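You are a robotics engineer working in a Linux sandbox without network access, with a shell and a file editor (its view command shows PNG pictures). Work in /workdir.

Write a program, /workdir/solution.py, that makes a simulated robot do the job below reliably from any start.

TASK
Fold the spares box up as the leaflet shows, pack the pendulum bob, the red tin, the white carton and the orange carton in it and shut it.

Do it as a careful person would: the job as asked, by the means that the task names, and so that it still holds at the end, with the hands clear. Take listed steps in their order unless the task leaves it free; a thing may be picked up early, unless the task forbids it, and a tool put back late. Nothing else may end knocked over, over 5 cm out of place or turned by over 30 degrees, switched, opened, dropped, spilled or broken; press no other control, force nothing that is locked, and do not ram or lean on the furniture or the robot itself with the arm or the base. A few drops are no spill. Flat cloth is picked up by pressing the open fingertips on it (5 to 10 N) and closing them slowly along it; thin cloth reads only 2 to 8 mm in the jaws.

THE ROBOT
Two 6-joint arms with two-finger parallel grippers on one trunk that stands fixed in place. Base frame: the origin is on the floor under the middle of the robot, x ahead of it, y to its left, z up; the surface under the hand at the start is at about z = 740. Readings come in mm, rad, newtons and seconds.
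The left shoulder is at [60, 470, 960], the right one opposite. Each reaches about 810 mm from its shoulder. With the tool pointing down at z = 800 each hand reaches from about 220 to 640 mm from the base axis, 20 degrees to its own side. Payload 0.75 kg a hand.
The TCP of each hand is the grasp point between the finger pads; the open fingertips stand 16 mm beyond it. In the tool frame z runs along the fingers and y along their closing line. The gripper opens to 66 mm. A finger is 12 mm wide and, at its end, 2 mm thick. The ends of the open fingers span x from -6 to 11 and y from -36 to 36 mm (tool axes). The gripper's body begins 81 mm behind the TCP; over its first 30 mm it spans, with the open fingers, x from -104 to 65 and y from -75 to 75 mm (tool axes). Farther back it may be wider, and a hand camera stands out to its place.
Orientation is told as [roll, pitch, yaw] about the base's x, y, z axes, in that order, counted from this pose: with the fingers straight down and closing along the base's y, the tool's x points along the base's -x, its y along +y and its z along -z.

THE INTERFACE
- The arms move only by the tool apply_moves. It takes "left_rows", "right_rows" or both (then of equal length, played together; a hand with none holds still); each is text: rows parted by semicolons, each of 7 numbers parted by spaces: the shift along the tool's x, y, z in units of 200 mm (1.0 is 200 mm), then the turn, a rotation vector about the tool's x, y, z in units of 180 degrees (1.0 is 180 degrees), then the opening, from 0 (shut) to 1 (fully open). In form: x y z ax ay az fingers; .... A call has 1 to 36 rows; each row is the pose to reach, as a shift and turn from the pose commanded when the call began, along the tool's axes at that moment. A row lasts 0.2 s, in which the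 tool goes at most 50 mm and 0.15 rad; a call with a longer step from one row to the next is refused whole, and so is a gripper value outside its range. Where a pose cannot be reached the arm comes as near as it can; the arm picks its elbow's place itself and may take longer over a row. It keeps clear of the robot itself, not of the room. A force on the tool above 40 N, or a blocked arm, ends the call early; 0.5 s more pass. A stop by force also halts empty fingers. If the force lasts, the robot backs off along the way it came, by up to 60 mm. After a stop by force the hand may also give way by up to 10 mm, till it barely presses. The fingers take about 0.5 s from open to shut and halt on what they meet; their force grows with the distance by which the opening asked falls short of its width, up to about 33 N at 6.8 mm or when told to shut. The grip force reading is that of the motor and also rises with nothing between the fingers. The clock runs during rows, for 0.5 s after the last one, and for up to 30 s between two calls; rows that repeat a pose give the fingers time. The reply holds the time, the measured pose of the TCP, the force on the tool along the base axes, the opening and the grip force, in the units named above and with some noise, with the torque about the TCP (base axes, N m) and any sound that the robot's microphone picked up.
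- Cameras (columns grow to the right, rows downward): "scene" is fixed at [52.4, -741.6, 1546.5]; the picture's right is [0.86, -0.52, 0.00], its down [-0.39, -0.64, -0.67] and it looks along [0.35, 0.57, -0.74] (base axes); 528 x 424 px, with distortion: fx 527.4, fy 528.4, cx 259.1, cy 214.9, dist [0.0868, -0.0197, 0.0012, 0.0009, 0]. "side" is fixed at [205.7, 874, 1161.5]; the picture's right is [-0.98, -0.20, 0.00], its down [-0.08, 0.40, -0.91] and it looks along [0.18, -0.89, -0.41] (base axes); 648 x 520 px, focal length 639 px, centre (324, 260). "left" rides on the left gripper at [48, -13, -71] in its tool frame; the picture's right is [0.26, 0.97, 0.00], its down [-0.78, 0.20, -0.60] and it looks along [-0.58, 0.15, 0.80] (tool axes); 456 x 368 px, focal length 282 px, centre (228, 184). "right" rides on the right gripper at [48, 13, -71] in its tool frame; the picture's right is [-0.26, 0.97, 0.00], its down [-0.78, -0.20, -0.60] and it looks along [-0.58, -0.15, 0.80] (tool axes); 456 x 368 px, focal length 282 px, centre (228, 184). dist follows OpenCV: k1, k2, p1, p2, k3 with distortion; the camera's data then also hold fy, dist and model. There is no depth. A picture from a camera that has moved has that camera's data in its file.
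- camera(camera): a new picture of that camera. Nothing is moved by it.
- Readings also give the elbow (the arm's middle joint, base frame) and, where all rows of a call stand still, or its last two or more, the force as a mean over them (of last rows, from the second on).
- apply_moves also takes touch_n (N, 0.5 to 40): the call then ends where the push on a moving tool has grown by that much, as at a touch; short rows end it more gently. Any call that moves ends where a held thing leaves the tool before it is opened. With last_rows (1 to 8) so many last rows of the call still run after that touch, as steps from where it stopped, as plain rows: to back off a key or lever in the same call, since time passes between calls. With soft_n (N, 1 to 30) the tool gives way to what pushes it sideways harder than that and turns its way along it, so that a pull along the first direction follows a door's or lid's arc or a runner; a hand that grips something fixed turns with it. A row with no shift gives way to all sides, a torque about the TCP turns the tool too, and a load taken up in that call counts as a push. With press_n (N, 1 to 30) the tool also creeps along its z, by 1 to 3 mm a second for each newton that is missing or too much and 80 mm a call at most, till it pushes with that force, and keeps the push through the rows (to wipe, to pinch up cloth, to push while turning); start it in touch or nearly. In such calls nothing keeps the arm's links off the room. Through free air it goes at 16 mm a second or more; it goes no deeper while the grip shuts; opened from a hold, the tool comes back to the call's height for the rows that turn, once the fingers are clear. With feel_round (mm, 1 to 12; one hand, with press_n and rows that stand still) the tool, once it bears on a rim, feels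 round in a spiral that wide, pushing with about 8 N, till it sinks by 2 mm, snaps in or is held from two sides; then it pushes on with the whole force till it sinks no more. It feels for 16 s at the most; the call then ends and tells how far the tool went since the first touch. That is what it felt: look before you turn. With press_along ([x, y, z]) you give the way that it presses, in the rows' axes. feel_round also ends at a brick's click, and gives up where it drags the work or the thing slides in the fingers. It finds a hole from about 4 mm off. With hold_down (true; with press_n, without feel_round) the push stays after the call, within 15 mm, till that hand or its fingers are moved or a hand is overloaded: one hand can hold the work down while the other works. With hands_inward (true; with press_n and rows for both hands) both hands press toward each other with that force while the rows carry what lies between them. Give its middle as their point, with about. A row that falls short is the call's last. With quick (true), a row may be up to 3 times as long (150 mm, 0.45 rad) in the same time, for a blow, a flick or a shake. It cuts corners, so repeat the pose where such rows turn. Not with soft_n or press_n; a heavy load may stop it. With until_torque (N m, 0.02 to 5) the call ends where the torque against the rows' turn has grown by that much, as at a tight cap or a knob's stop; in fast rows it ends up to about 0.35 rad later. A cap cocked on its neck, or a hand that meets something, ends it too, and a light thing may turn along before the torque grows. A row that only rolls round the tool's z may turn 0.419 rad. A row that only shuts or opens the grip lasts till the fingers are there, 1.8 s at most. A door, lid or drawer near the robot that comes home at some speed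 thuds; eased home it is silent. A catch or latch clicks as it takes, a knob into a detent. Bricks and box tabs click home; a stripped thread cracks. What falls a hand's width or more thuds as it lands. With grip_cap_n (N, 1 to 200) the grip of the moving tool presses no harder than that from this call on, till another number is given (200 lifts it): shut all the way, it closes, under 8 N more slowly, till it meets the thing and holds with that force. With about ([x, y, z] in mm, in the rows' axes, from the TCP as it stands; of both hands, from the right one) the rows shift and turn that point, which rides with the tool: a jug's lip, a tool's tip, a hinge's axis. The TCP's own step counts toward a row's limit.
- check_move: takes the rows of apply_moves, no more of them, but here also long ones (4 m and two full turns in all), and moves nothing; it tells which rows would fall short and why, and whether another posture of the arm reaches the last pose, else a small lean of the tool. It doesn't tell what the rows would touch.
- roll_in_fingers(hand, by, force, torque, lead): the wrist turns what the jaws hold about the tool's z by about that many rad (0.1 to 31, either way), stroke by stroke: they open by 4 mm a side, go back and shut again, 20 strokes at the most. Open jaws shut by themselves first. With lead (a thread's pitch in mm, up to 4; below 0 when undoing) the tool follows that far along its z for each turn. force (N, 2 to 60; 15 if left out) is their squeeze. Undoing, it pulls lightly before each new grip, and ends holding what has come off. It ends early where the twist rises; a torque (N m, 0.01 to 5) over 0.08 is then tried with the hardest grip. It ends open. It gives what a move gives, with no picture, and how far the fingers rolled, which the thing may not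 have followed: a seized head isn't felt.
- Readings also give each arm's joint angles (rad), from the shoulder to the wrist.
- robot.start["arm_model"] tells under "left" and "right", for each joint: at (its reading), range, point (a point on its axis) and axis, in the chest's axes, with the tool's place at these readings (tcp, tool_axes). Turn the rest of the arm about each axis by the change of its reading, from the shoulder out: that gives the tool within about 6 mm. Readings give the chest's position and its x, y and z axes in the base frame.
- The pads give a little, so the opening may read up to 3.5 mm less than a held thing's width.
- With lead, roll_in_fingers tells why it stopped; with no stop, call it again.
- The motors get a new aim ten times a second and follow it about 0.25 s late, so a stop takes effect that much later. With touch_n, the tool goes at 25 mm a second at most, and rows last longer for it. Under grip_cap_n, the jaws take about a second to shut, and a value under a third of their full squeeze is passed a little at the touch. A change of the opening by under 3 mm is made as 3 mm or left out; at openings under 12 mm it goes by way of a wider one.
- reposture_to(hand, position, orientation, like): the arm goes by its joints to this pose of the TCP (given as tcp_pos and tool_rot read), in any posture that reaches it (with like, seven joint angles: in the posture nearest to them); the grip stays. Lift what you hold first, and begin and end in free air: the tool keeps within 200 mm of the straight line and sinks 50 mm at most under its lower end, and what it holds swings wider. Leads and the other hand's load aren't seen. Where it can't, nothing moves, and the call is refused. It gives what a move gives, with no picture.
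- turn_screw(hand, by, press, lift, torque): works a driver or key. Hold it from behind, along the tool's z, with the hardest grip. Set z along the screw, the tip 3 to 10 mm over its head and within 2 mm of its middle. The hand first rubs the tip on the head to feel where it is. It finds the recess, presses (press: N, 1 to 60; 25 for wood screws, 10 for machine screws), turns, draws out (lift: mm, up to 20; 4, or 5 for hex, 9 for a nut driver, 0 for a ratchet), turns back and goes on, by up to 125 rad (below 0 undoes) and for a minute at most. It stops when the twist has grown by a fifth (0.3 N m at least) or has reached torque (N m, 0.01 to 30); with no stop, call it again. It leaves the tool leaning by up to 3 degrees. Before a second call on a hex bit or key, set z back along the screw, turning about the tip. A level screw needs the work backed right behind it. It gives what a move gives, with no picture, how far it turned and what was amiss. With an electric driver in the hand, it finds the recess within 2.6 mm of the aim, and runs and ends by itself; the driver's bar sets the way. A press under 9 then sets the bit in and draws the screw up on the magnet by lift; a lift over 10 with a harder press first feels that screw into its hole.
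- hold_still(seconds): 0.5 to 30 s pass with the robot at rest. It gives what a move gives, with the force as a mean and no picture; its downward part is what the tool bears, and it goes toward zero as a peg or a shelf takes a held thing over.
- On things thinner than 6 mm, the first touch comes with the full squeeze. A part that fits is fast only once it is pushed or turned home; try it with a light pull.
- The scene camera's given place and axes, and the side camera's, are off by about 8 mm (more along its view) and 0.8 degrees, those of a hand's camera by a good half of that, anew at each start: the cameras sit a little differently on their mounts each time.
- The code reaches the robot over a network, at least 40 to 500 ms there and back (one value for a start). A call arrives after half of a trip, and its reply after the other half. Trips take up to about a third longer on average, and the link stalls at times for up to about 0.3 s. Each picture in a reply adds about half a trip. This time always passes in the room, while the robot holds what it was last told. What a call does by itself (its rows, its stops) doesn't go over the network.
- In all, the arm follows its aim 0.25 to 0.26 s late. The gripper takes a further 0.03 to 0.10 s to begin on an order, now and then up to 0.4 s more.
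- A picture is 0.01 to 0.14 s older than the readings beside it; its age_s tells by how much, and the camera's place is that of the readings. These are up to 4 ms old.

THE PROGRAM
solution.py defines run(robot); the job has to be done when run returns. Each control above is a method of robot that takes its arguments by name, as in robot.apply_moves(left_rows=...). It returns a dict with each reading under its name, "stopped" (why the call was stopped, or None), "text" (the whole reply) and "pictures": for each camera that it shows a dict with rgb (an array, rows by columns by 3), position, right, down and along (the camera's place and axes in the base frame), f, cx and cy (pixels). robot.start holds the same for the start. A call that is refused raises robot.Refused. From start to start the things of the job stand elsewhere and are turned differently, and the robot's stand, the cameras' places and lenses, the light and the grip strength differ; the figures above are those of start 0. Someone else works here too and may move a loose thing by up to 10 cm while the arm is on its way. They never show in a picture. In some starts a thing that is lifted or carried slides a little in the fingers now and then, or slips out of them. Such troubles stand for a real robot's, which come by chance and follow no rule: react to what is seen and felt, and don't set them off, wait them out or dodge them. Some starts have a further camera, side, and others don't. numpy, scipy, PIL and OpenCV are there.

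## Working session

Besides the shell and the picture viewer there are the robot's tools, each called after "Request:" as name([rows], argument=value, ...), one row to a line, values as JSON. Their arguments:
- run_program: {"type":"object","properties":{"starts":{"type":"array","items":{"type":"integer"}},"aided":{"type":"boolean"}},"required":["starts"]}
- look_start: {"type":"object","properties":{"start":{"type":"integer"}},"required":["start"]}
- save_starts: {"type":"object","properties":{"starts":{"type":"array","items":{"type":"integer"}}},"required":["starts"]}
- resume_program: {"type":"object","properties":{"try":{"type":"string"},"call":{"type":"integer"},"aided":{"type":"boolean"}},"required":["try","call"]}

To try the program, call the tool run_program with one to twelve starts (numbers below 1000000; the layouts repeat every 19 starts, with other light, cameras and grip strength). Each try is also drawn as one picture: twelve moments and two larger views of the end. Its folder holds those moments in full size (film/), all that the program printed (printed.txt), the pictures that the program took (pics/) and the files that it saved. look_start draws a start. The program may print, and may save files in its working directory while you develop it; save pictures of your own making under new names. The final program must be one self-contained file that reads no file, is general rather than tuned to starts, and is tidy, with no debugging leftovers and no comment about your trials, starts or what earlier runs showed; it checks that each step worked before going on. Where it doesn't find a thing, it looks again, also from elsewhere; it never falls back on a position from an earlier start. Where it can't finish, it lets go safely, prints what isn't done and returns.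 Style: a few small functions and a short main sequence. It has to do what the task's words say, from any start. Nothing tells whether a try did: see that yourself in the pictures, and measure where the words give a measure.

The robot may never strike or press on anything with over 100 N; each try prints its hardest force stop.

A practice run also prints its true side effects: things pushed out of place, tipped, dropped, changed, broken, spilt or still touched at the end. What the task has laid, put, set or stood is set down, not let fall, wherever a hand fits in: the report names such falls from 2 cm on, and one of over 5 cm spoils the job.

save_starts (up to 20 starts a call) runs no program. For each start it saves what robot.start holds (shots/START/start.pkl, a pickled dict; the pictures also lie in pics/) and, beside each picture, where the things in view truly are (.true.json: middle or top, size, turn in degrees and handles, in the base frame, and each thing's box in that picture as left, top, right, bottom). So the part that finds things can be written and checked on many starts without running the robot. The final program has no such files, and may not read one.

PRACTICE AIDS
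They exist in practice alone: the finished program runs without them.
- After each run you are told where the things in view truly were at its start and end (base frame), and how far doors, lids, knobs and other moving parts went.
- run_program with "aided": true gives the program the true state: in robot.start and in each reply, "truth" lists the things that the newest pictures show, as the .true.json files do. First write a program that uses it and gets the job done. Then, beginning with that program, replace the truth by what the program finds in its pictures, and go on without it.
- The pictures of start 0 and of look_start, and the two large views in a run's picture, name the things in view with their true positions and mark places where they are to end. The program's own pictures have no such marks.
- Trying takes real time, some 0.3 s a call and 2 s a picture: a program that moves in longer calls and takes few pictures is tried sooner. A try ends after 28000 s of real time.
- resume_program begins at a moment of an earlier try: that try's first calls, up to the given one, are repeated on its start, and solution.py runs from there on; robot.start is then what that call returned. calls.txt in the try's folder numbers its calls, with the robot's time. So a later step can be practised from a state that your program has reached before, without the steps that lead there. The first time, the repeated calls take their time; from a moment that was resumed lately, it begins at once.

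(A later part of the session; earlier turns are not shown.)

View /workdir/v/a.png

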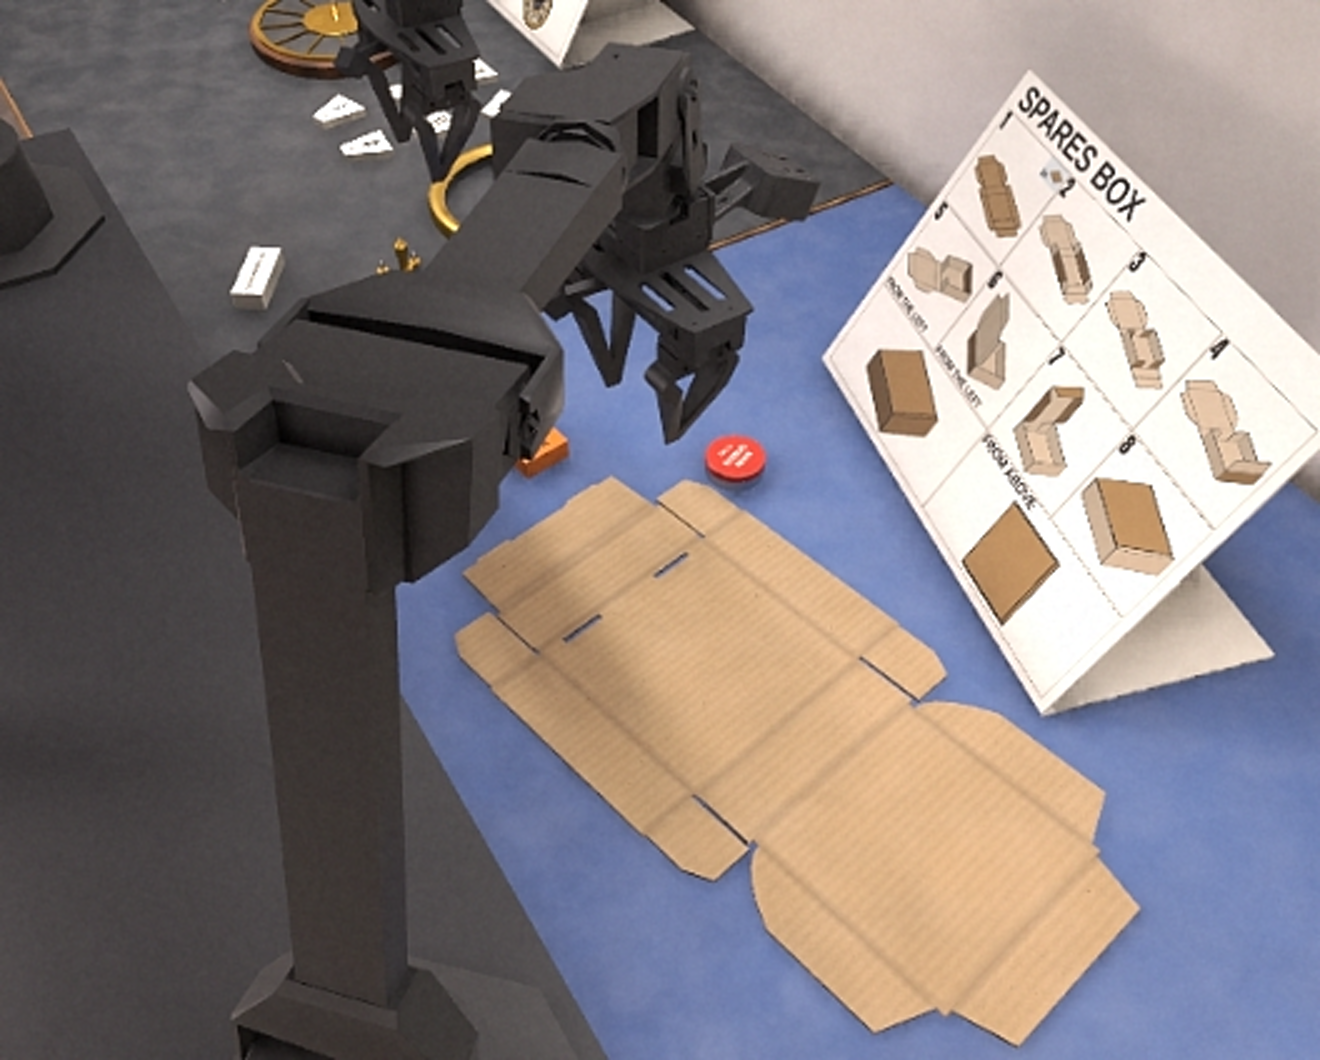

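View /workdir/v/b.png

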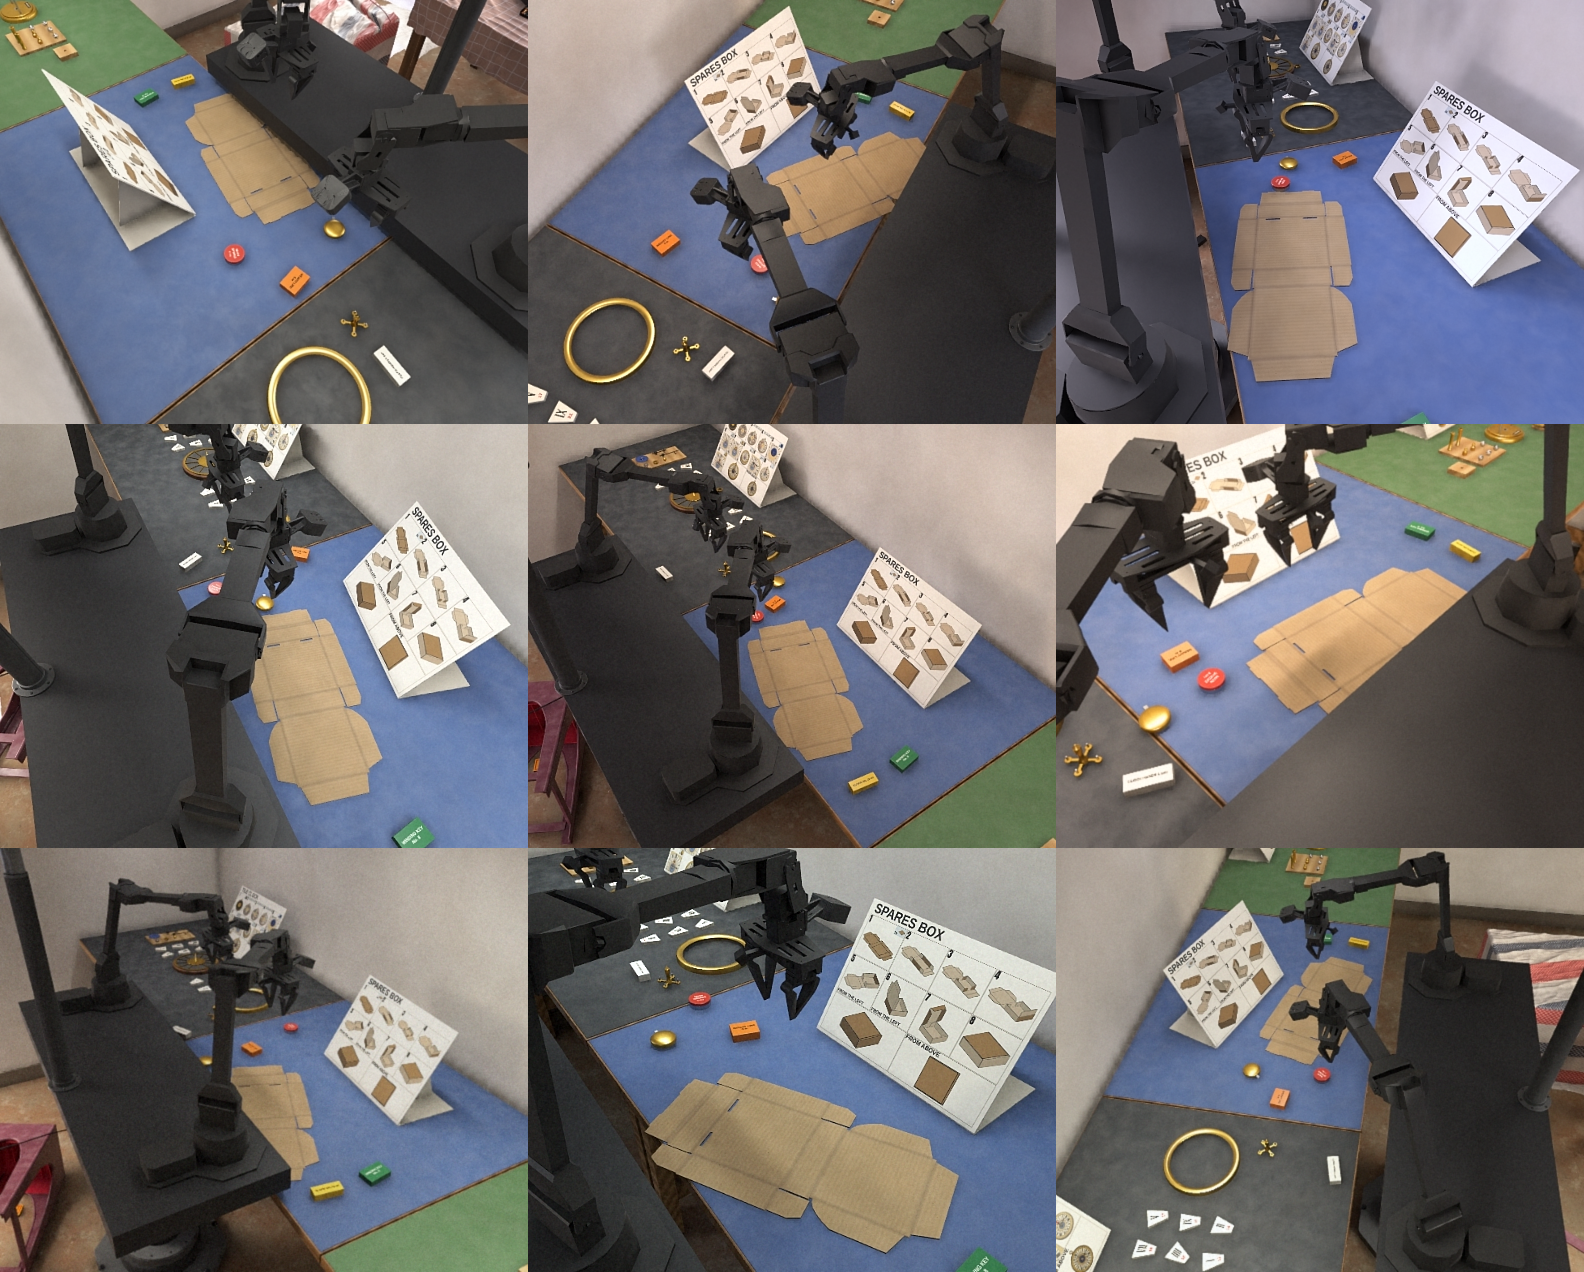

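View /workdir/v/c.png

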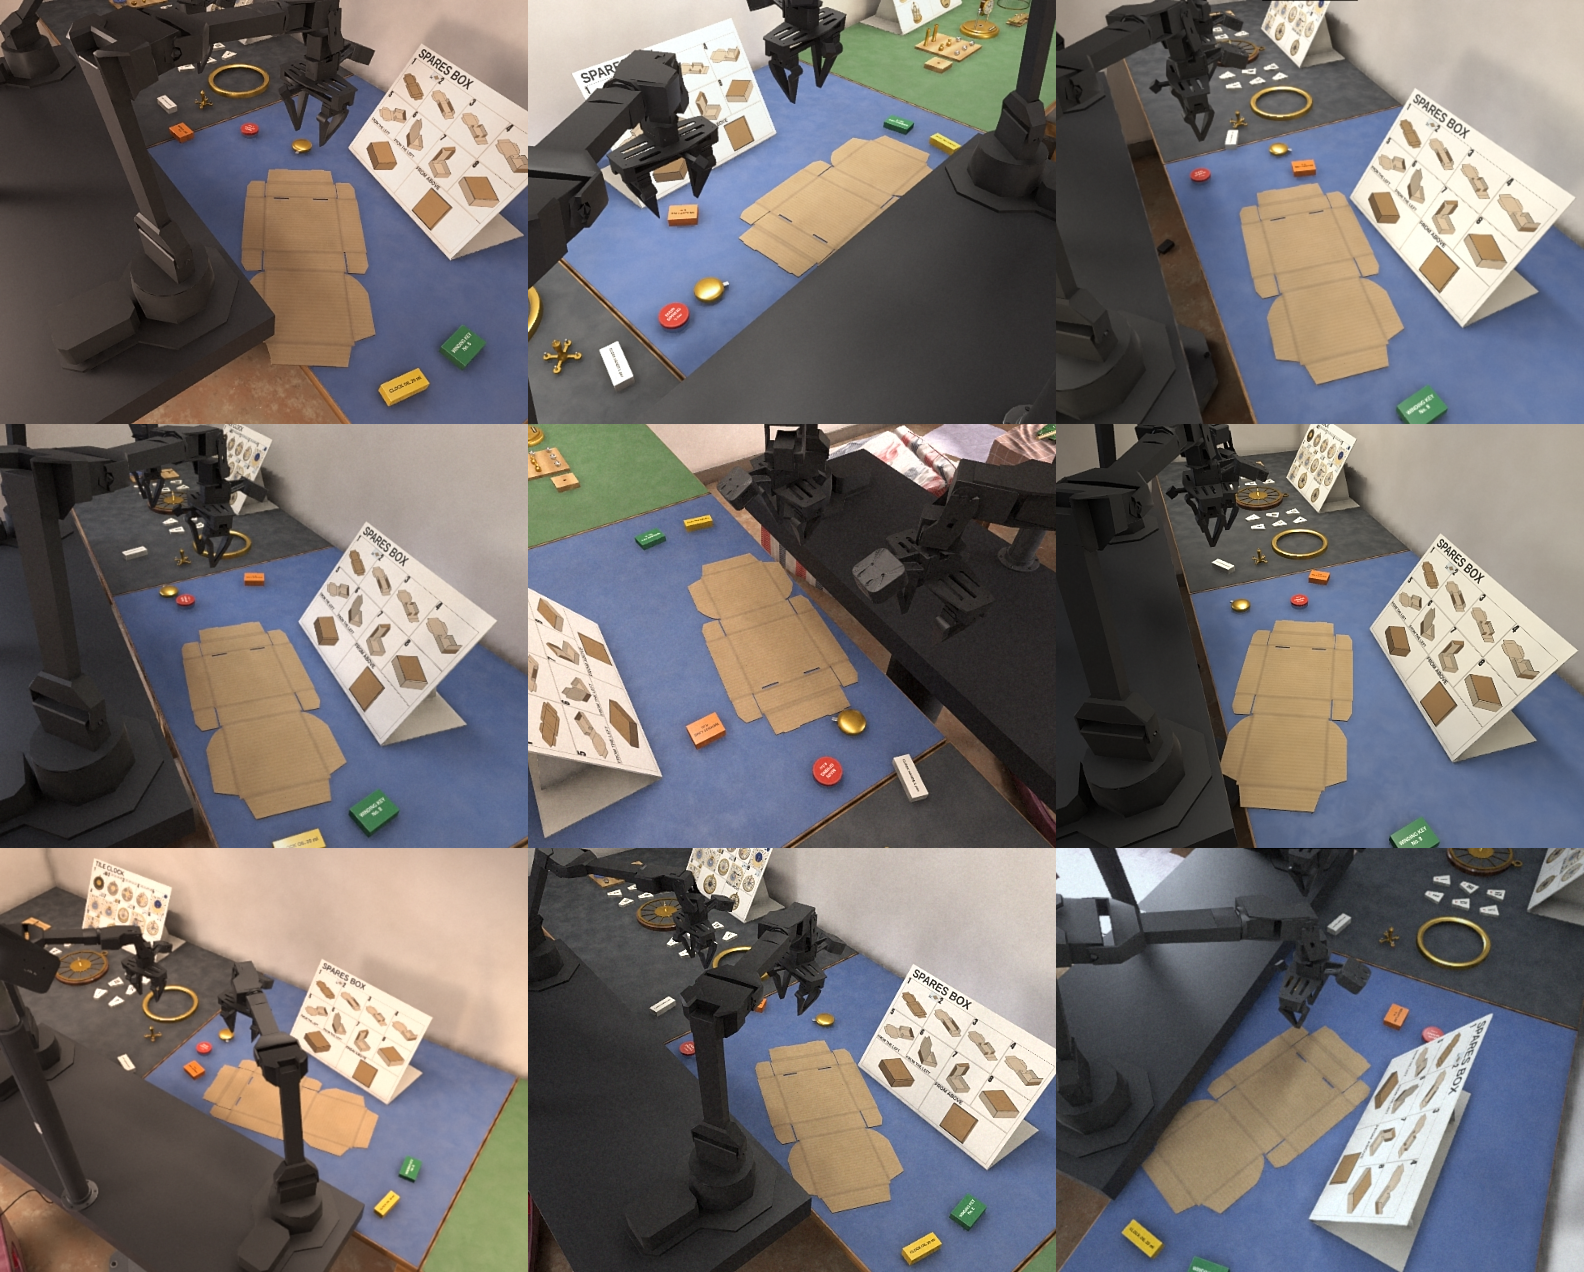

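```bash
cd /workdir; python3 -c "
import json,glob,pickle,numpy as np
for s in range(19):
    T={}
    for f in glob.glob(f'shots/{s}/pics/*.true.json'):
        for t in json.load(open(f))['things']: T[t['name']]=t
    d=pickle.load(open(f'shots/{s}/start.pkl','rb'))
    print(s,d['left_tcp_pos'],d['right_tcp_pos'],d['chest position'],[ (c,p['rgb'].shape[:2],round(p['f'])) for c,p in d['pictures'].items()])
    for n,t in T.items():
        if 'moves' in t: continue
        print('    ',n,t.get('centre',t.get('top')),t.get('size'),t.get('yaw'))
"
python3 -c "
import json,glob
T={}
for s in range(19):
    for f in glob.glob(f'shots/{s}/pics/*.true.json'):
        for t in json.load(open(f))['things']: T.setdefault(t['name'],[]).append(s)
for k,v in T.items(): print(k,sorted(set(v)))
"
```

```text
0 [381.7, 168.0, 984.3] [373.9, -184.6, 997.1] [0.1, -0.0, 960.0] [('scene', (424, 528), 527), ('right', (368, 456), 282), ('left', (368, 456), 282), ('side', (520, 648), 639)]
     spares box [402.0, -218.0, 741.0] [173.0, 173.0, 3.0] -168.0
     pendulum bob [257.0, 120.0, 749.0] [55.0, 66.0, 18.0] -18.0
     spares box inside [402.0, -220.0, 743.0] [146.0, 136.0] -168.0
     red tin [537.0, -63.0, 749.0] [52.0, 52.0, 19.0] -157.0
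     white carton [275.0, 397.0, 749.0] [75.0, 30.0, 19.0] 56.0
     orange carton [395.0, 53.0, 750.0] [60.0, 45.0, 20.0] -81.0
     pendulum spider [402.0, 330.0, 765.0] [45.0, 45.0, 50.0] -92.0
1 [353.0, 222.3, 1026.3] [267.8, -106.5, 1065.9] [-0.1, 0.1, 959.9] [('scene', (424, 528), 400), ('right', (368, 456), 282), ('left', (368, 456), 282), ('side', (520, 648), 601)]
     spares box [284.0, -177.0, 741.0] [173.0, 173.0, 3.0] 170.0
     pendulum bob [260.0, 118.0, 749.0] [55.0, 66.0, 18.0] 139.0
     spares box inside [284.0, -179.0, 743.0] [146.0, 136.0] 170.0
     red tin [515.0, 25.0, 749.0] [52.0, 52.0, 19.0] 68.0
     white carton [407.0, 439.0, 749.0] [75.0, 30.0, 19.0] -94.0
     orange carton [442.0, 173.0, 750.0] [60.0, 45.0, 20.0] 11.0
     pendulum spider [402.0, 330.0, 765.0] [45.0, 45.0, 50.0] -92.0
2 [362.1, 208.5, 1043.1] [335.1, -108.1, 1038.7] [0.0, -0.0, 959.9] [('scene', (424, 528), 534), ('right', (368, 456), 282), ('left', (368, 456), 282), ('side', (520, 648), 660)]
     spares box [366.0, -196.0, 741.0] [173.0, 173.0, 3.0] 145.0
     pendulum bob [309.0, 168.0, 749.0] [55.0, 66.0, 18.0] -81.0
     spares box inside [365.0, -198.0, 743.0] [146.0, 136.0] 145.0
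     red tin [414.0, 107.0, 749.0] [52.0, 52.0, 19.0] -20.0
     white carton [368.0, 372.0, 749.0] [75.0, 30.0, 19.0] 79.0
     orange carton [664.0, 173.0, 750.0] [60.0, 45.0, 20.0] -105.0
     pendulum spider [452.0, 380.0, 765.0] [45.0, 45.0, 50.0] -92.0
3 [359.4, 212.2, 990.2] [330.1, -122.6, 998.6] [-0.1, -0.2, 960.1] [('scene', (424, 528), 399), ('right', (368, 456), 282), ('left', (368, 456), 282), ('side', (520, 648), 714)]
     spares box [390.0, -164.0, 741.0] [173.0, 173.0, 3.0] 164.0
     pendulum bob [472.0, 149.0, 749.0] [55.0, 66.0, 18.0] -8.0
     spares box inside [390.0, -165.0, 743.0] [146.0, 136.0] 164.0
     red tin [422.0, 54.0, 749.0] [52.0, 52.0, 19.0] -123.0
     white carton [388.0, 319.0, 749.0] [75.0, 30.0, 19.0] -88.0
     orange carton [637.0, 106.0, 750.0] [60.0, 45.0, 20.0] -164.0
     pendulum spider [452.0, 330.0, 765.0] [45.0, 45.0, 50.0] -92.0
4 [368.4, 196.3, 1011.0] [323.2, -140.5, 1050.4] [-0.1, -0.2, 960.0] [('scene', (424, 528), 378), ('right', (368, 456), 282), ('left', (368, 456), 282), ('side', (520, 648), 637)]
     spares box [392.0, -188.0, 741.0] [173.0, 173.0, 3.0] 166.0
     pendulum bob [412.0, 52.0, 749.0] [55.0, 66.0, 18.0] -23.0
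     spares box inside [392.0, -190.0, 743.0] [146.0, 136.0] 166.0
     red tin [299.0, 163.0, 749.0] [52.0, 52.0, 19.0] 131.0
     white carton [269.0, 313.0, 749.0] [75.0, 30.0, 19.0] 23.0
     orange carton [610.0, 190.0, 750.0] [60.0, 45.0, 20.0] -41.0
     pendulum spider [402.0, 330.0, 765.0] [45.0, 45.0, 50.0] -92.0
5 [332.8, 117.3, 1026.8] [313.5, -162.3, 1045.3] [-0.2, -0.1, 960.0] [('scene', (424, 528), 562), ('right', (368, 456), 282), ('left', (368, 456), 282), ('side', (520, 648), 586)]
     spares box [405.0, -245.0, 741.0] [173.0, 173.0, 3.0] 160.0
     pendulum bob [571.0, 120.0, 749.0] [55.0, 66.0, 18.0] 107.0
     spares box inside [404.0, -247.0, 743.0] [146.0, 136.0] 160.0
     red tin [412.0, 6.0, 749.0] [52.0, 52.0, 19.0] 73.0
     white carton [256.0, 392.0, 749.0] [75.0, 30.0, 19.0] 94.0
     orange carton [501.0, 24.0, 750.0] [60.0, 45.0, 20.0] -166.0
     pendulum spider [452.0, 280.0, 765.0] [45.0, 45.0, 50.0] -92.0
6 [336.2, 106.9, 1035.8] [382.8, -164.6, 977.8] [-0.2, -0.2, 959.9] [('scene', (424, 528), 488), ('right', (368, 456), 282), ('left', (368, 456), 282), ('side', (520, 648), 642)]
     spares box [322.0, -224.0, 741.0] [173.0, 173.0, 3.0] 172.0
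     pendulum bob [443.0, 155.0, 749.0] [55.0, 66.0, 18.0] -95.0
     spares box inside [322.0, -226.0, 743.0] [146.0, 136.0] 172.0
     red tin [434.0, 32.0, 749.0] [52.0, 52.0, 19.0] 100.0
     white carton [341.0, 229.0, 749.0] [75.0, 30.0, 19.0] -121.0
     orange carton [530.0, 36.0, 750.0] [60.0, 45.0, 20.0] 83.0
7 [330.9, 123.9, 1044.7] [373.0, -186.8, 1022.8] [-0.2, -0.1, 959.9] [('scene', (424, 528), 562), ('right', (368, 456), 282), ('left', (368, 456), 282), ('side', (520, 648), 648)]
     spares box [303.0, -229.0, 741.0] [173.0, 173.0, 3.0] 157.0
     pendulum bob [244.0, 44.0, 749.0] [55.0, 66.0, 18.0] -139.0
     spares box inside [302.0, -230.0, 743.0] [146.0, 136.0] 157.0
     red tin [601.0, 103.0, 749.0] [52.0, 52.0, 19.0] -89.0
     white carton [240.0, 268.0, 749.0] [75.0, 30.0, 19.0] 116.0
     orange carton [409.0, 41.0, 750.0] [60.0, 45.0, 20.0] -79.0
     pendulum spider [402.0, 330.0, 765.0] [45.0, 45.0, 50.0] -92.0
8 [345.0, 73.0, 1038.6] [438.0, -359.3, 1025.1] [-0.1, 0.1, 960.2] [('scene', (424, 528), 553), ('right', (368, 456), 282), ('left', (368, 456), 282), ('side', (520, 648), 714)]
     spares box [399.0, -339.0, 741.0] [173.0, 173.0, 3.0] -151.0
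     pendulum bob [384.0, 22.0, 749.0] [55.0, 66.0, 18.0] 1.0
     spares box inside [400.0, -340.0, 743.0] [146.0, 136.0] -151.0
     red tin [521.0, 104.0, 749.0] [52.0, 52.0, 19.0] -15.0
     white carton [464.0, 318.0, 749.0] [75.0, 30.0, 19.0] -97.0
     orange carton [542.0, -63.0, 750.0] [60.0, 45.0, 20.0] -20.0
9 [349.2, 42.2, 983.8] [455.3, -353.5, 1002.5] [0.0, -0.1, 960.1] [('scene', (424, 528), 562), ('right', (368, 456), 282), ('left', (368, 456), 282), ('side', (520, 648), 618)]
     spares box [470.0, -302.0, 741.0] [173.0, 173.0, 3.0] 166.0
     pendulum bob [610.0, -37.0, 749.0] [55.0, 66.0, 18.0] 49.0
     spares box inside [470.0, -304.0, 743.0] [146.0, 136.0] 166.0
     red tin [394.0, -55.0, 749.0] [52.0, 52.0, 19.0] -34.0
     white carton [310.0, 267.0, 749.0] [75.0, 30.0, 19.0] 104.0
     orange carton [503.0, 55.0, 750.0] [60.0, 45.0, 20.0] 85.0
10 [352.2, -3.0, 984.7] [381.0, -410.5, 1015.0] [-0.1, 0.0, 960.0] [('scene', (424, 528), 425), ('right', (368, 456), 282), ('left', (368, 456), 282), ('side', (520, 648), 688)]
     spares box [401.0, -394.0, 741.0] [173.0, 173.0, 3.0] 145.0
     pendulum bob [571.0, -166.0, 749.0] [55.0, 66.0, 18.0] 122.0
     spares box inside [400.0, -395.0, 743.0] [146.0, 136.0] 145.0
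     red tin [492.0, -25.0, 749.0] [52.0, 52.0, 19.0] 122.0
     white carton [353.0, 233.0, 749.0] [75.0, 30.0, 19.0] 93.0
     orange carton [323.0, 72.0, 750.0] [60.0, 45.0, 20.0] -86.0
     pendulum spider [452.0, 180.0, 765.0] [45.0, 45.0, 50.0] -92.0
11 [330.0, 125.0, 995.0] [316.5, -155.6, 1075.7] [0.1, 0.1, 960.1] [('scene', (424, 528), 497), ('right', (368, 456), 282), ('left', (368, 456), 282), ('side', (520, 648), 590)]
     spares box [325.0, -242.0, 741.0] [173.0, 173.0, 3.0] -178.0
     pendulum bob [333.0, 78.0, 749.0] [55.0, 66.0, 18.0] 158.0
     spares box inside [325.0, -244.0, 743.0] [146.0, 136.0] -178.0
     red tin [331.0, 164.0, 749.0] [52.0, 52.0, 19.0] -80.0
     white carton [322.0, 282.0, 749.0] [75.0, 30.0, 19.0] 166.0
     orange carton [532.0, -14.0, 750.0] [60.0, 45.0, 20.0] 48.0
     pendulum spider [402.0, 330.0, 765.0] [45.0, 45.0, 50.0] -92.0
12 [391.2, 142.4, 977.5] [318.9, -151.1, 1021.0] [0.0, 0.1, 960.0] [('scene', (424, 528), 442), ('right', (368, 456), 282), ('left', (368, 456), 282), ('side', (520, 648), 714)]
     spares box [488.0, -257.0, 741.0] [173.0, 173.0, 3.0] 170.0
     pendulum bob [566.0, 93.0, 749.0] [55.0, 66.0, 18.0] -121.0
     spares box inside [487.0, -259.0, 743.0] [146.0, 136.0] 170.0
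     red tin [328.0, 61.0, 749.0] [52.0, 52.0, 19.0] 9.0
     white carton [455.0, 196.0, 749.0] [75.0, 30.0, 19.0] 66.0
     orange carton [589.0, -19.0, 750.0] [60.0, 45.0, 20.0] 165.0
     pendulum spider [502.0, 280.0, 765.0] [45.0, 45.0, 50.0] -92.0
     gilt bezel ring [670.0, 345.0, 748.0] [207.0, 207.0, 16.0] -90.0
13 [338.0, 101.1, 1030.8] [359.9, -211.1, 1020.4] [0.1, -0.1, 960.0] [('scene', (424, 528), 416), ('right', (368, 456), 282), ('left', (368, 456), 282), ('side', (520, 648), 607)]
     spares box [408.0, -295.0, 741.0] [173.0, 173.0, 3.0] 168.0
     pendulum bob [353.0, 120.0, 749.0] [55.0, 66.0, 18.0] 5.0
     spares box inside [408.0, -296.0, 743.0] [146.0, 136.0] 168.0
     red tin [379.0, 40.0, 749.0] [52.0, 52.0, 19.0] 81.0
     white carton [325.0, 394.0, 749.0] [75.0, 30.0, 19.0] 11.0
     orange carton [609.0, 70.0, 750.0] [60.0, 45.0, 20.0] 153.0
     pendulum spider [452.0, 280.0, 765.0] [45.0, 45.0, 50.0] -92.0
14 [314.5, 161.5, 1068.5] [330.7, -122.8, 1047.4] [0.1, 0.1, 959.8] [('scene', (424, 528), 459), ('right', (368, 456), 282), ('left', (368, 456), 282), ('side', (520, 648), 657)]
     spares box [365.0, -130.0, 741.0] [173.0, 173.0, 3.0] 171.0
     pendulum bob [343.0, 99.0, 749.0] [55.0, 66.0, 18.0] -134.0
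     spares box inside [365.0, -131.0, 743.0] [146.0, 136.0] 171.0
     red tin [439.0, 160.0, 749.0] [52.0, 52.0, 19.0] 12.0
     white carton [322.0, 244.0, 749.0] [75.0, 30.0, 19.0] 73.0
     orange carton [583.0, -30.0, 750.0] [60.0, 45.0, 20.0] -1.0
15 [333.9, 112.9, 982.7] [269.0, -104.4, 1058.5] [-0.0, 0.0, 960.1] [('scene', (424, 528), 391), ('right', (368, 456), 282), ('left', (368, 456), 282), ('side', (520, 648), 714)]
     spares box [400.0, -251.0, 741.0] [173.0, 173.0, 3.0] 154.0
     pendulum bob [328.0, 55.0, 749.0] [55.0, 66.0, 18.0] 37.0
     spares box inside [399.0, -252.0, 743.0] [146.0, 136.0] 154.0
     red tin [497.0, 5.0, 749.0] [52.0, 52.0, 19.0] 179.0
     white carton [328.0, 278.0, 749.0] [75.0, 30.0, 19.0] 124.0
     orange carton [600.0, 106.0, 750.0] [60.0, 45.0, 20.0] 144.0
     pendulum spider [452.0, 280.0, 765.0] [45.0, 45.0, 50.0] -92.0
     gilt bezel ring [620.0, 345.0, 748.0] [207.0, 207.0, 16.0] -90.0
16 [341.2, 241.5, 1015.3] [331.4, -119.7, 1050.7] [-0.1, -0.1, 960.0] [('scene', (424, 528), 562), ('right', (368, 456), 282), ('left', (368, 456), 282), ('side', (520, 648), 714)]
     spares box [394.0, -163.0, 741.0] [173.0, 173.0, 3.0] -168.0
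     pendulum bob [548.0, 117.0, 749.0] [55.0, 66.0, 18.0] 132.0
     spares box inside [394.0, -164.0, 743.0] [146.0, 136.0] -168.0
     red tin [449.0, 138.0, 749.0] [52.0, 52.0, 19.0] -91.0
     white carton [246.0, 304.0, 749.0] [75.0, 30.0, 19.0] 67.0
     orange carton [352.0, 101.0, 750.0] [60.0, 45.0, 20.0] 75.0
     pendulum spider [402.0, 330.0, 765.0] [45.0, 45.0, 50.0] -92.0
17 [348.5, 50.6, 993.9] [369.4, -302.2, 1047.5] [-0.0, 0.1, 959.9] [('scene', (424, 528), 556), ('right', (368, 456), 282), ('left', (368, 456), 282), ('side', (520, 648), 522)]
     spares box [430.0, -334.0, 741.0] [173.0, 173.0, 3.0] 155.0
     pendulum bob [635.0, -130.0, 749.0] [55.0, 66.0, 18.0] 53.0
     spares box inside [429.0, -335.0, 743.0] [146.0, 136.0] 155.0
     red tin [258.0, -2.0, 749.0] [52.0, 52.0, 19.0] -86.0
     white carton [299.0, 211.0, 749.0] [75.0, 30.0, 19.0] 12.0
     orange carton [521.0, 52.0, 750.0] [60.0, 45.0, 20.0] 124.0
     pendulum spider [452.0, 180.0, 765.0] [45.0, 45.0, 50.0] -92.0
18 [280.7, 64.7, 1072.0] [374.9, -180.7, 977.0] [0.1, 0.1, 960.2] [('scene', (424, 528), 447), ('right', (368, 456), 282), ('left', (368, 456), 282), ('side', (520, 648), 714)]
     spares box [360.0, -235.0, 741.0] [173.0, 173.0, 3.0] 157.0
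     pendulum bob [233.0, 64.0, 749.0] [55.0, 66.0, 18.0] 21.0
     spares box inside [359.0, -237.0, 743.0] [146.0, 136.0] 157.0
     red tin [616.0, 45.0, 749.0] [52.0, 52.0, 19.0] -175.0
     white carton [247.0, 325.0, 749.0] [75.0, 30.0, 19.0] 75.0
     orange carton [515.0, 66.0, 750.0] [60.0, 45.0, 20.0] -93.0
     spares box leaflet [632.0, -272.0, 873.0] [420.0, 193.0, 265.0] -93.0
spares box [0, 1, 2, 3, 4, 5, 6, 7, 8, 9, 10, 11, 12, 13, 14, 15, 16, 17, 18]
pendulum bob [0, 1, 2, 3, 4, 5, 6, 7, 8, 9, 10, 11, 12, 13, 14, 15, 16, 17, 18]
spares box inside [0, 1, 2, 3, 4, 5, 6, 7, 8, 9, 10, 11, 12, 13, 14, 15, 16, 17, 18]
red tin [0, 1, 2, 3, 4, 5, 6, 7, 8, 9, 10, 11, 12, 13, 14, 15, 16, 17, 18]
white carton [0, 1, 2, 3, 4, 5, 6, 7, 8, 9, 10, 11, 12, 13, 14, 15, 16, 17, 18]
orange carton [0, 1, 2, 3, 4, 5, 6, 7, 8, 9, 10, 11, 12, 13, 14, 15, 16, 17, 18]
spares box front wall [0, 1, 2, 3, 4, 5, 6, 7, 8, 9, 10, 11, 12, 13, 14, 15, 16, 17, 18]
spares box right side [0, 1, 2, 3, 4, 5, 6, 7, 8, 9, 10, 11, 12, 13, 14, 15, 16, 17, 18]
spares box wall top [0, 1, 2, 3, 4, 5, 6, 7, 8, 9, 10, 11, 12, 13, 14, 15, 16, 17, 18]
pendulum spider [0, 1, 2, 3, 4, 5, 7, 10, 11, 12, 13, 15, 16, 17]
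spares box right front ear [0, 1, 2, 3, 4, 5, 6, 7, 10, 11, 12, 13, 14, 15, 16, 17, 18]
spares box inner wall [0, 1, 2, 3, 4, 5, 6, 7, 11, 12, 13, 14, 15, 16, 17, 18]
spares box left side [0, 1, 2, 3, 4, 5, 6, 7, 8, 9, 10, 11, 13, 14, 16, 17, 18]
spares box back wall [0, 1, 2, 3, 4, 5, 6, 7, 8, 9, 10, 11, 12, 13, 14, 15, 16, 17, 18]
spares box left front ear [0, 1, 2, 3, 4, 5, 6, 7, 8, 10, 11, 12, 13, 14, 15, 16, 17, 18]
spares box right back ear [0, 1, 2, 3, 4, 5, 6, 8, 9, 10, 11, 12, 13, 14, 15, 16, 17, 18]
spares box left back ear [6, 7, 8, 9, 10, 14]
spares box lid [8, 9]
spares box left lid wing [8, 9]
spares box right lid wing [9]
gilt bezel ring [12, 15]
spares box leaflet [18]
```

```bash
cd /workdir; python3 -c "
import cv2,numpy as np
im=cv2.imread('shots/8/pics/000_scene.png')
print(im.shape)
cv2.imwrite('v/a.png',cv2.resize(im,None,fx=3,fy=3,interpolation=cv2.INTER_CUBIC))
ims=[]
for s in range(12):
    ims.append(cv2.resize(cv2.imread(f'shots/{s}/pics/000_right.png'),(456,368)))
cv2.imwrite('v/b.png',np.vstack([np.hstack(ims[i*4:i*4+4]) for i in range(3)]))
"
```

```text
(424, 528, 3)
```

View /workdir/v/a.png

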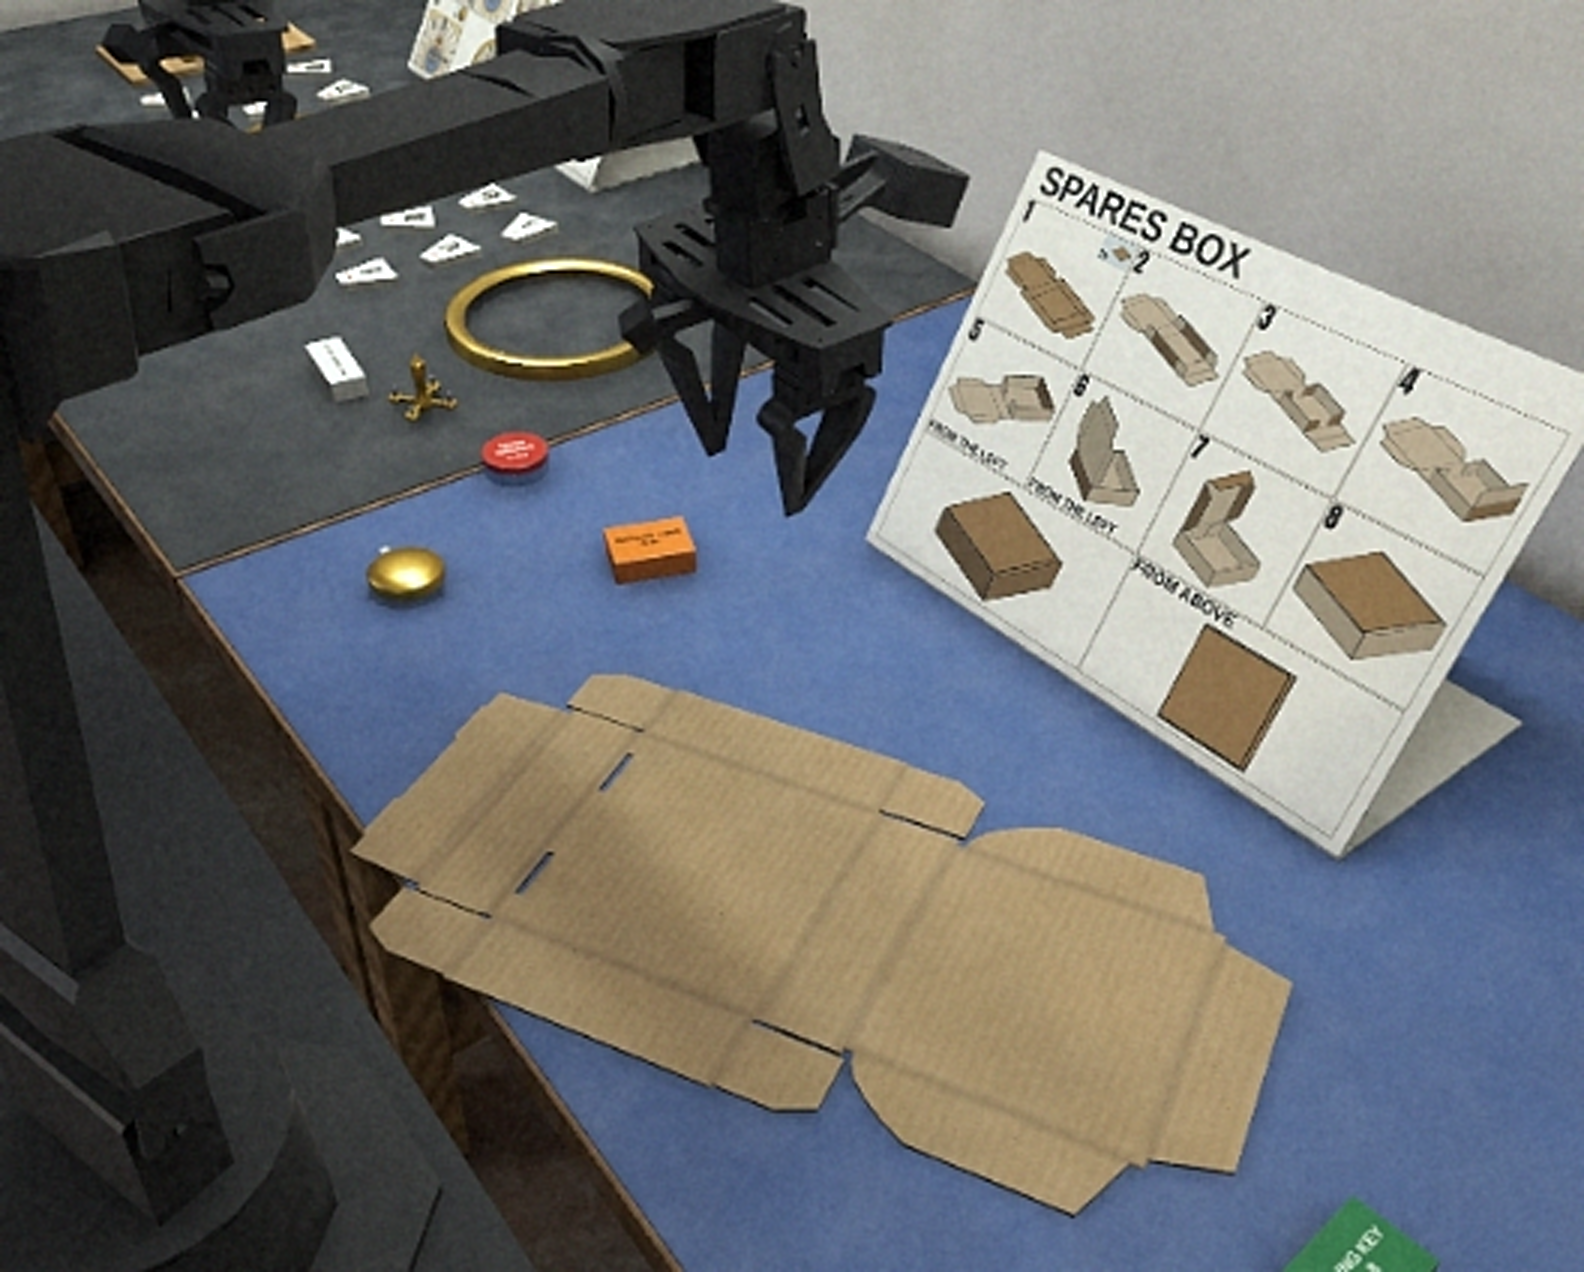

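View /workdir/v/b.png

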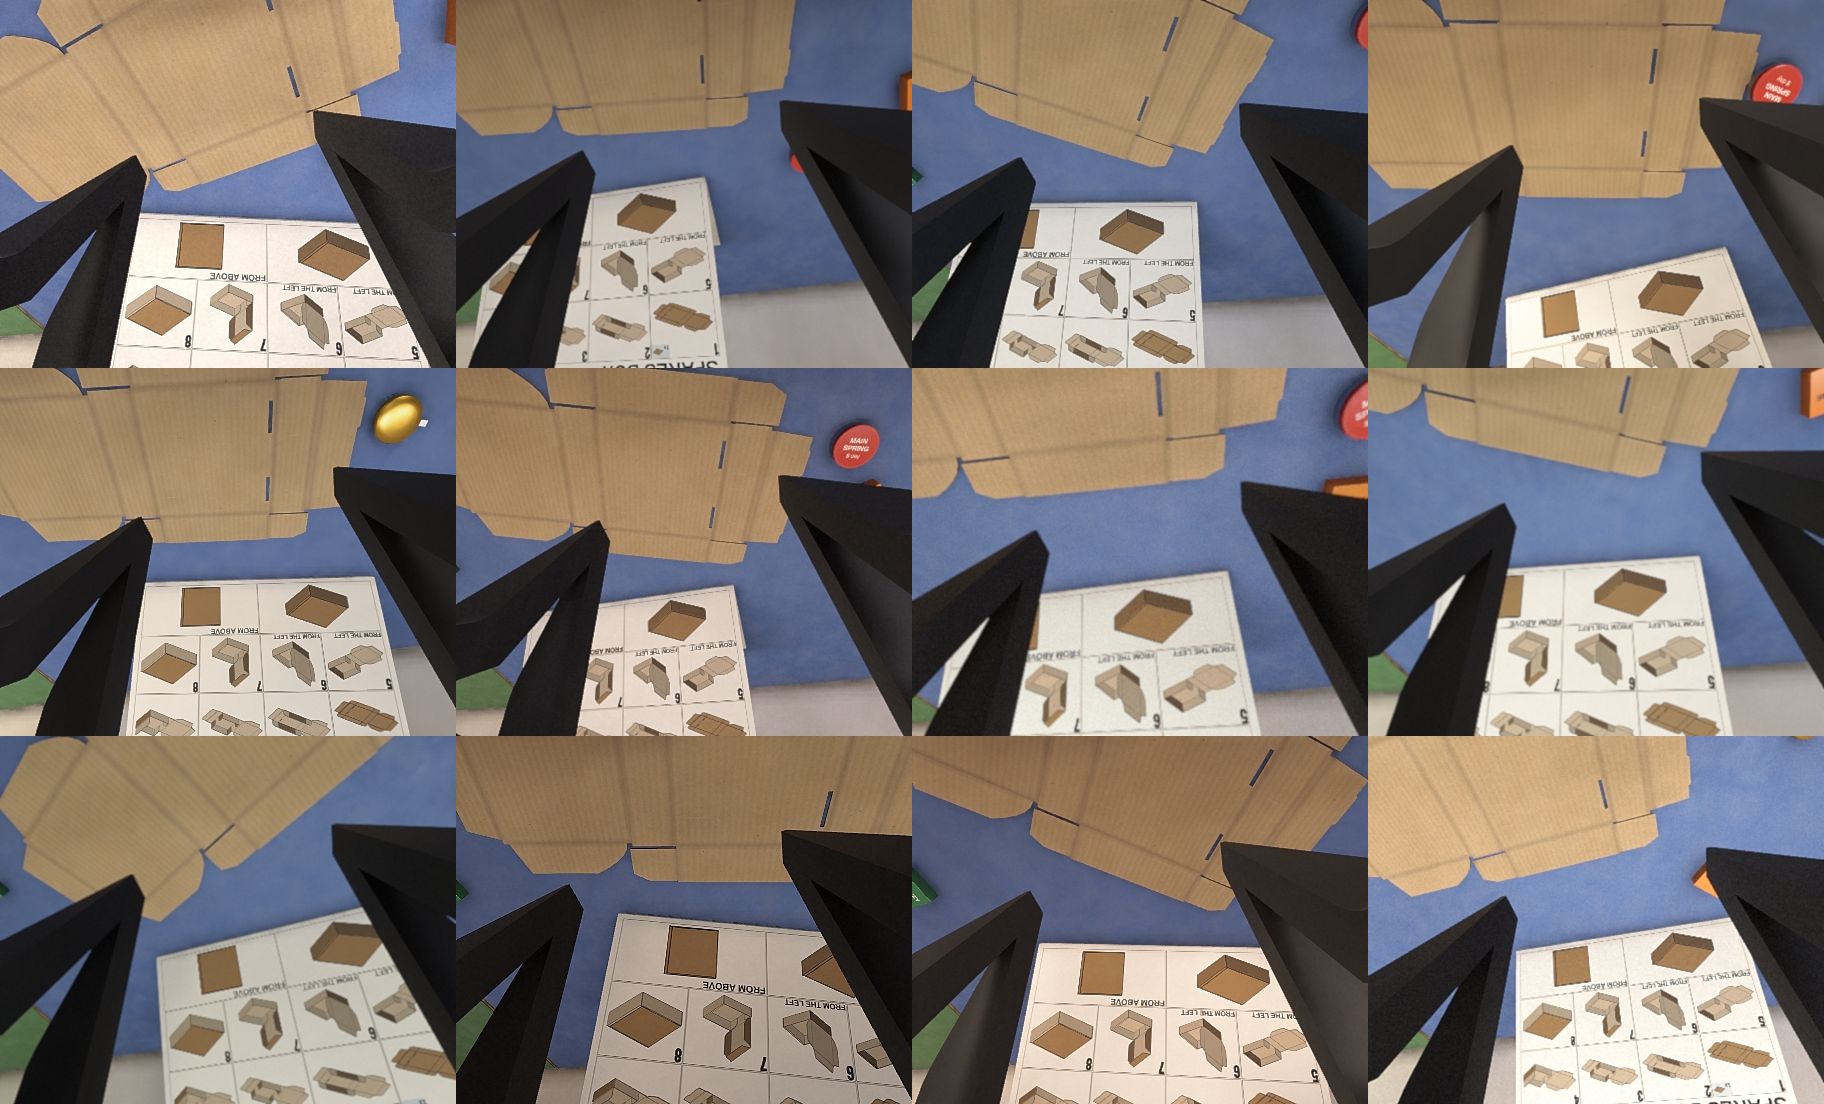

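```bash
cd /workdir; cat > solution.py <<'EOF'
import numpy as np, os, sys, json, time, pickle
from scipy.spatial.transform import Rotation as Rot
R0=np.diag([-1.,1,-1])
def rpy2R(r): return Rot.from_euler('xyz',r).as_matrix()@R0
def R2rpy(R): return Rot.from_matrix(R@R0).as_euler('xyz')
class Arm:
    def __init__(s,robot,side):
        s.robot=robot; s.side=side
        s.p=np.array(robot.start[side+'_tcp_pos']); s.R=rpy2R(robot.start[side+'_tool_rot']); s.g=1.
    def go(s,p,R,g=None,**kw):
        g=s.g if g is None else g
        d=s.R.T@(np.array(p)-s.p); rv=Rot.from_matrix(s.R.T@R).as_rotvec()
        n=int(max(1,np.ceil(np.linalg.norm(d)/30),np.ceil(np.linalg.norm(rv)/0.13)))
        rows=';'.join(' '.join('%.5f'%v for v in [*(d*k/n/200),*(rv*k/n/np.pi),g]) for k in range(1,n+1))
        t=time.time()
        r=s.robot.apply_moves(**{s.side+'_rows':rows},**kw)
        s.p=np.array(p,float); s.R=R; s.g=g
        print('go',s.side,np.round(p),R2rpy(R).round(3),'->',r[s.side+'_tcp_pos'],r[s.side+'_tool_rot'],r[s.side+'_wrist_force'],r['stopped'],list(r['pictures']),round(time.time()-t,2))
        return r
def run(robot):
    print(os.getcwd(),os.path.exists('/workdir/shots'),[m for m in dir(robot) if not m.startswith('_')])
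    print(json.dumps(robot.start['truth']))
    R=Arm(robot,'right'); L=Arm(robot,'left')
    r=R.go([400,-220,1000],rpy2R([0,0,0]))
    print(r['text']); print(r.keys())
    t=time.time(); r=robot.camera(camera='right'); print(r['text'],r.keys(),time.time()-t)
    R.go([450,-260,950],rpy2R([0,-0.5,0])); robot.camera(camera='right')
    R.go([500,-260,930],rpy2R([0,-0.5,0])); robot.camera(camera='right')
    R.go([500,-160,930],rpy2R([0,-0.5,0])); robot.camera(camera='right')
    R.go([500,-360,930],rpy2R([0,-0.5,0])); robot.camera(camera='right')
    R.go([400,-220,950],rpy2R([0,0.5,0])); robot.camera(camera='right')
    R.go([400,-420,950],rpy2R([0,0.5,0])); r=robot.camera(camera='right')
    print(json.dumps(r.get('truth')))
    R.go([400,-120,850],rpy2R([0,0.3,0])); robot.camera(camera='right')
    R.go([400,-120,850],rpy2R([0,0.3,0]),0); robot.camera(camera='right')
    robot.camera(camera='scene');robot.camera(camera='side')
    print(robot.check_move(right_rows='0 0 0 0 0.5 0 1')['text'])
EOF
```

```text
(no output)
```

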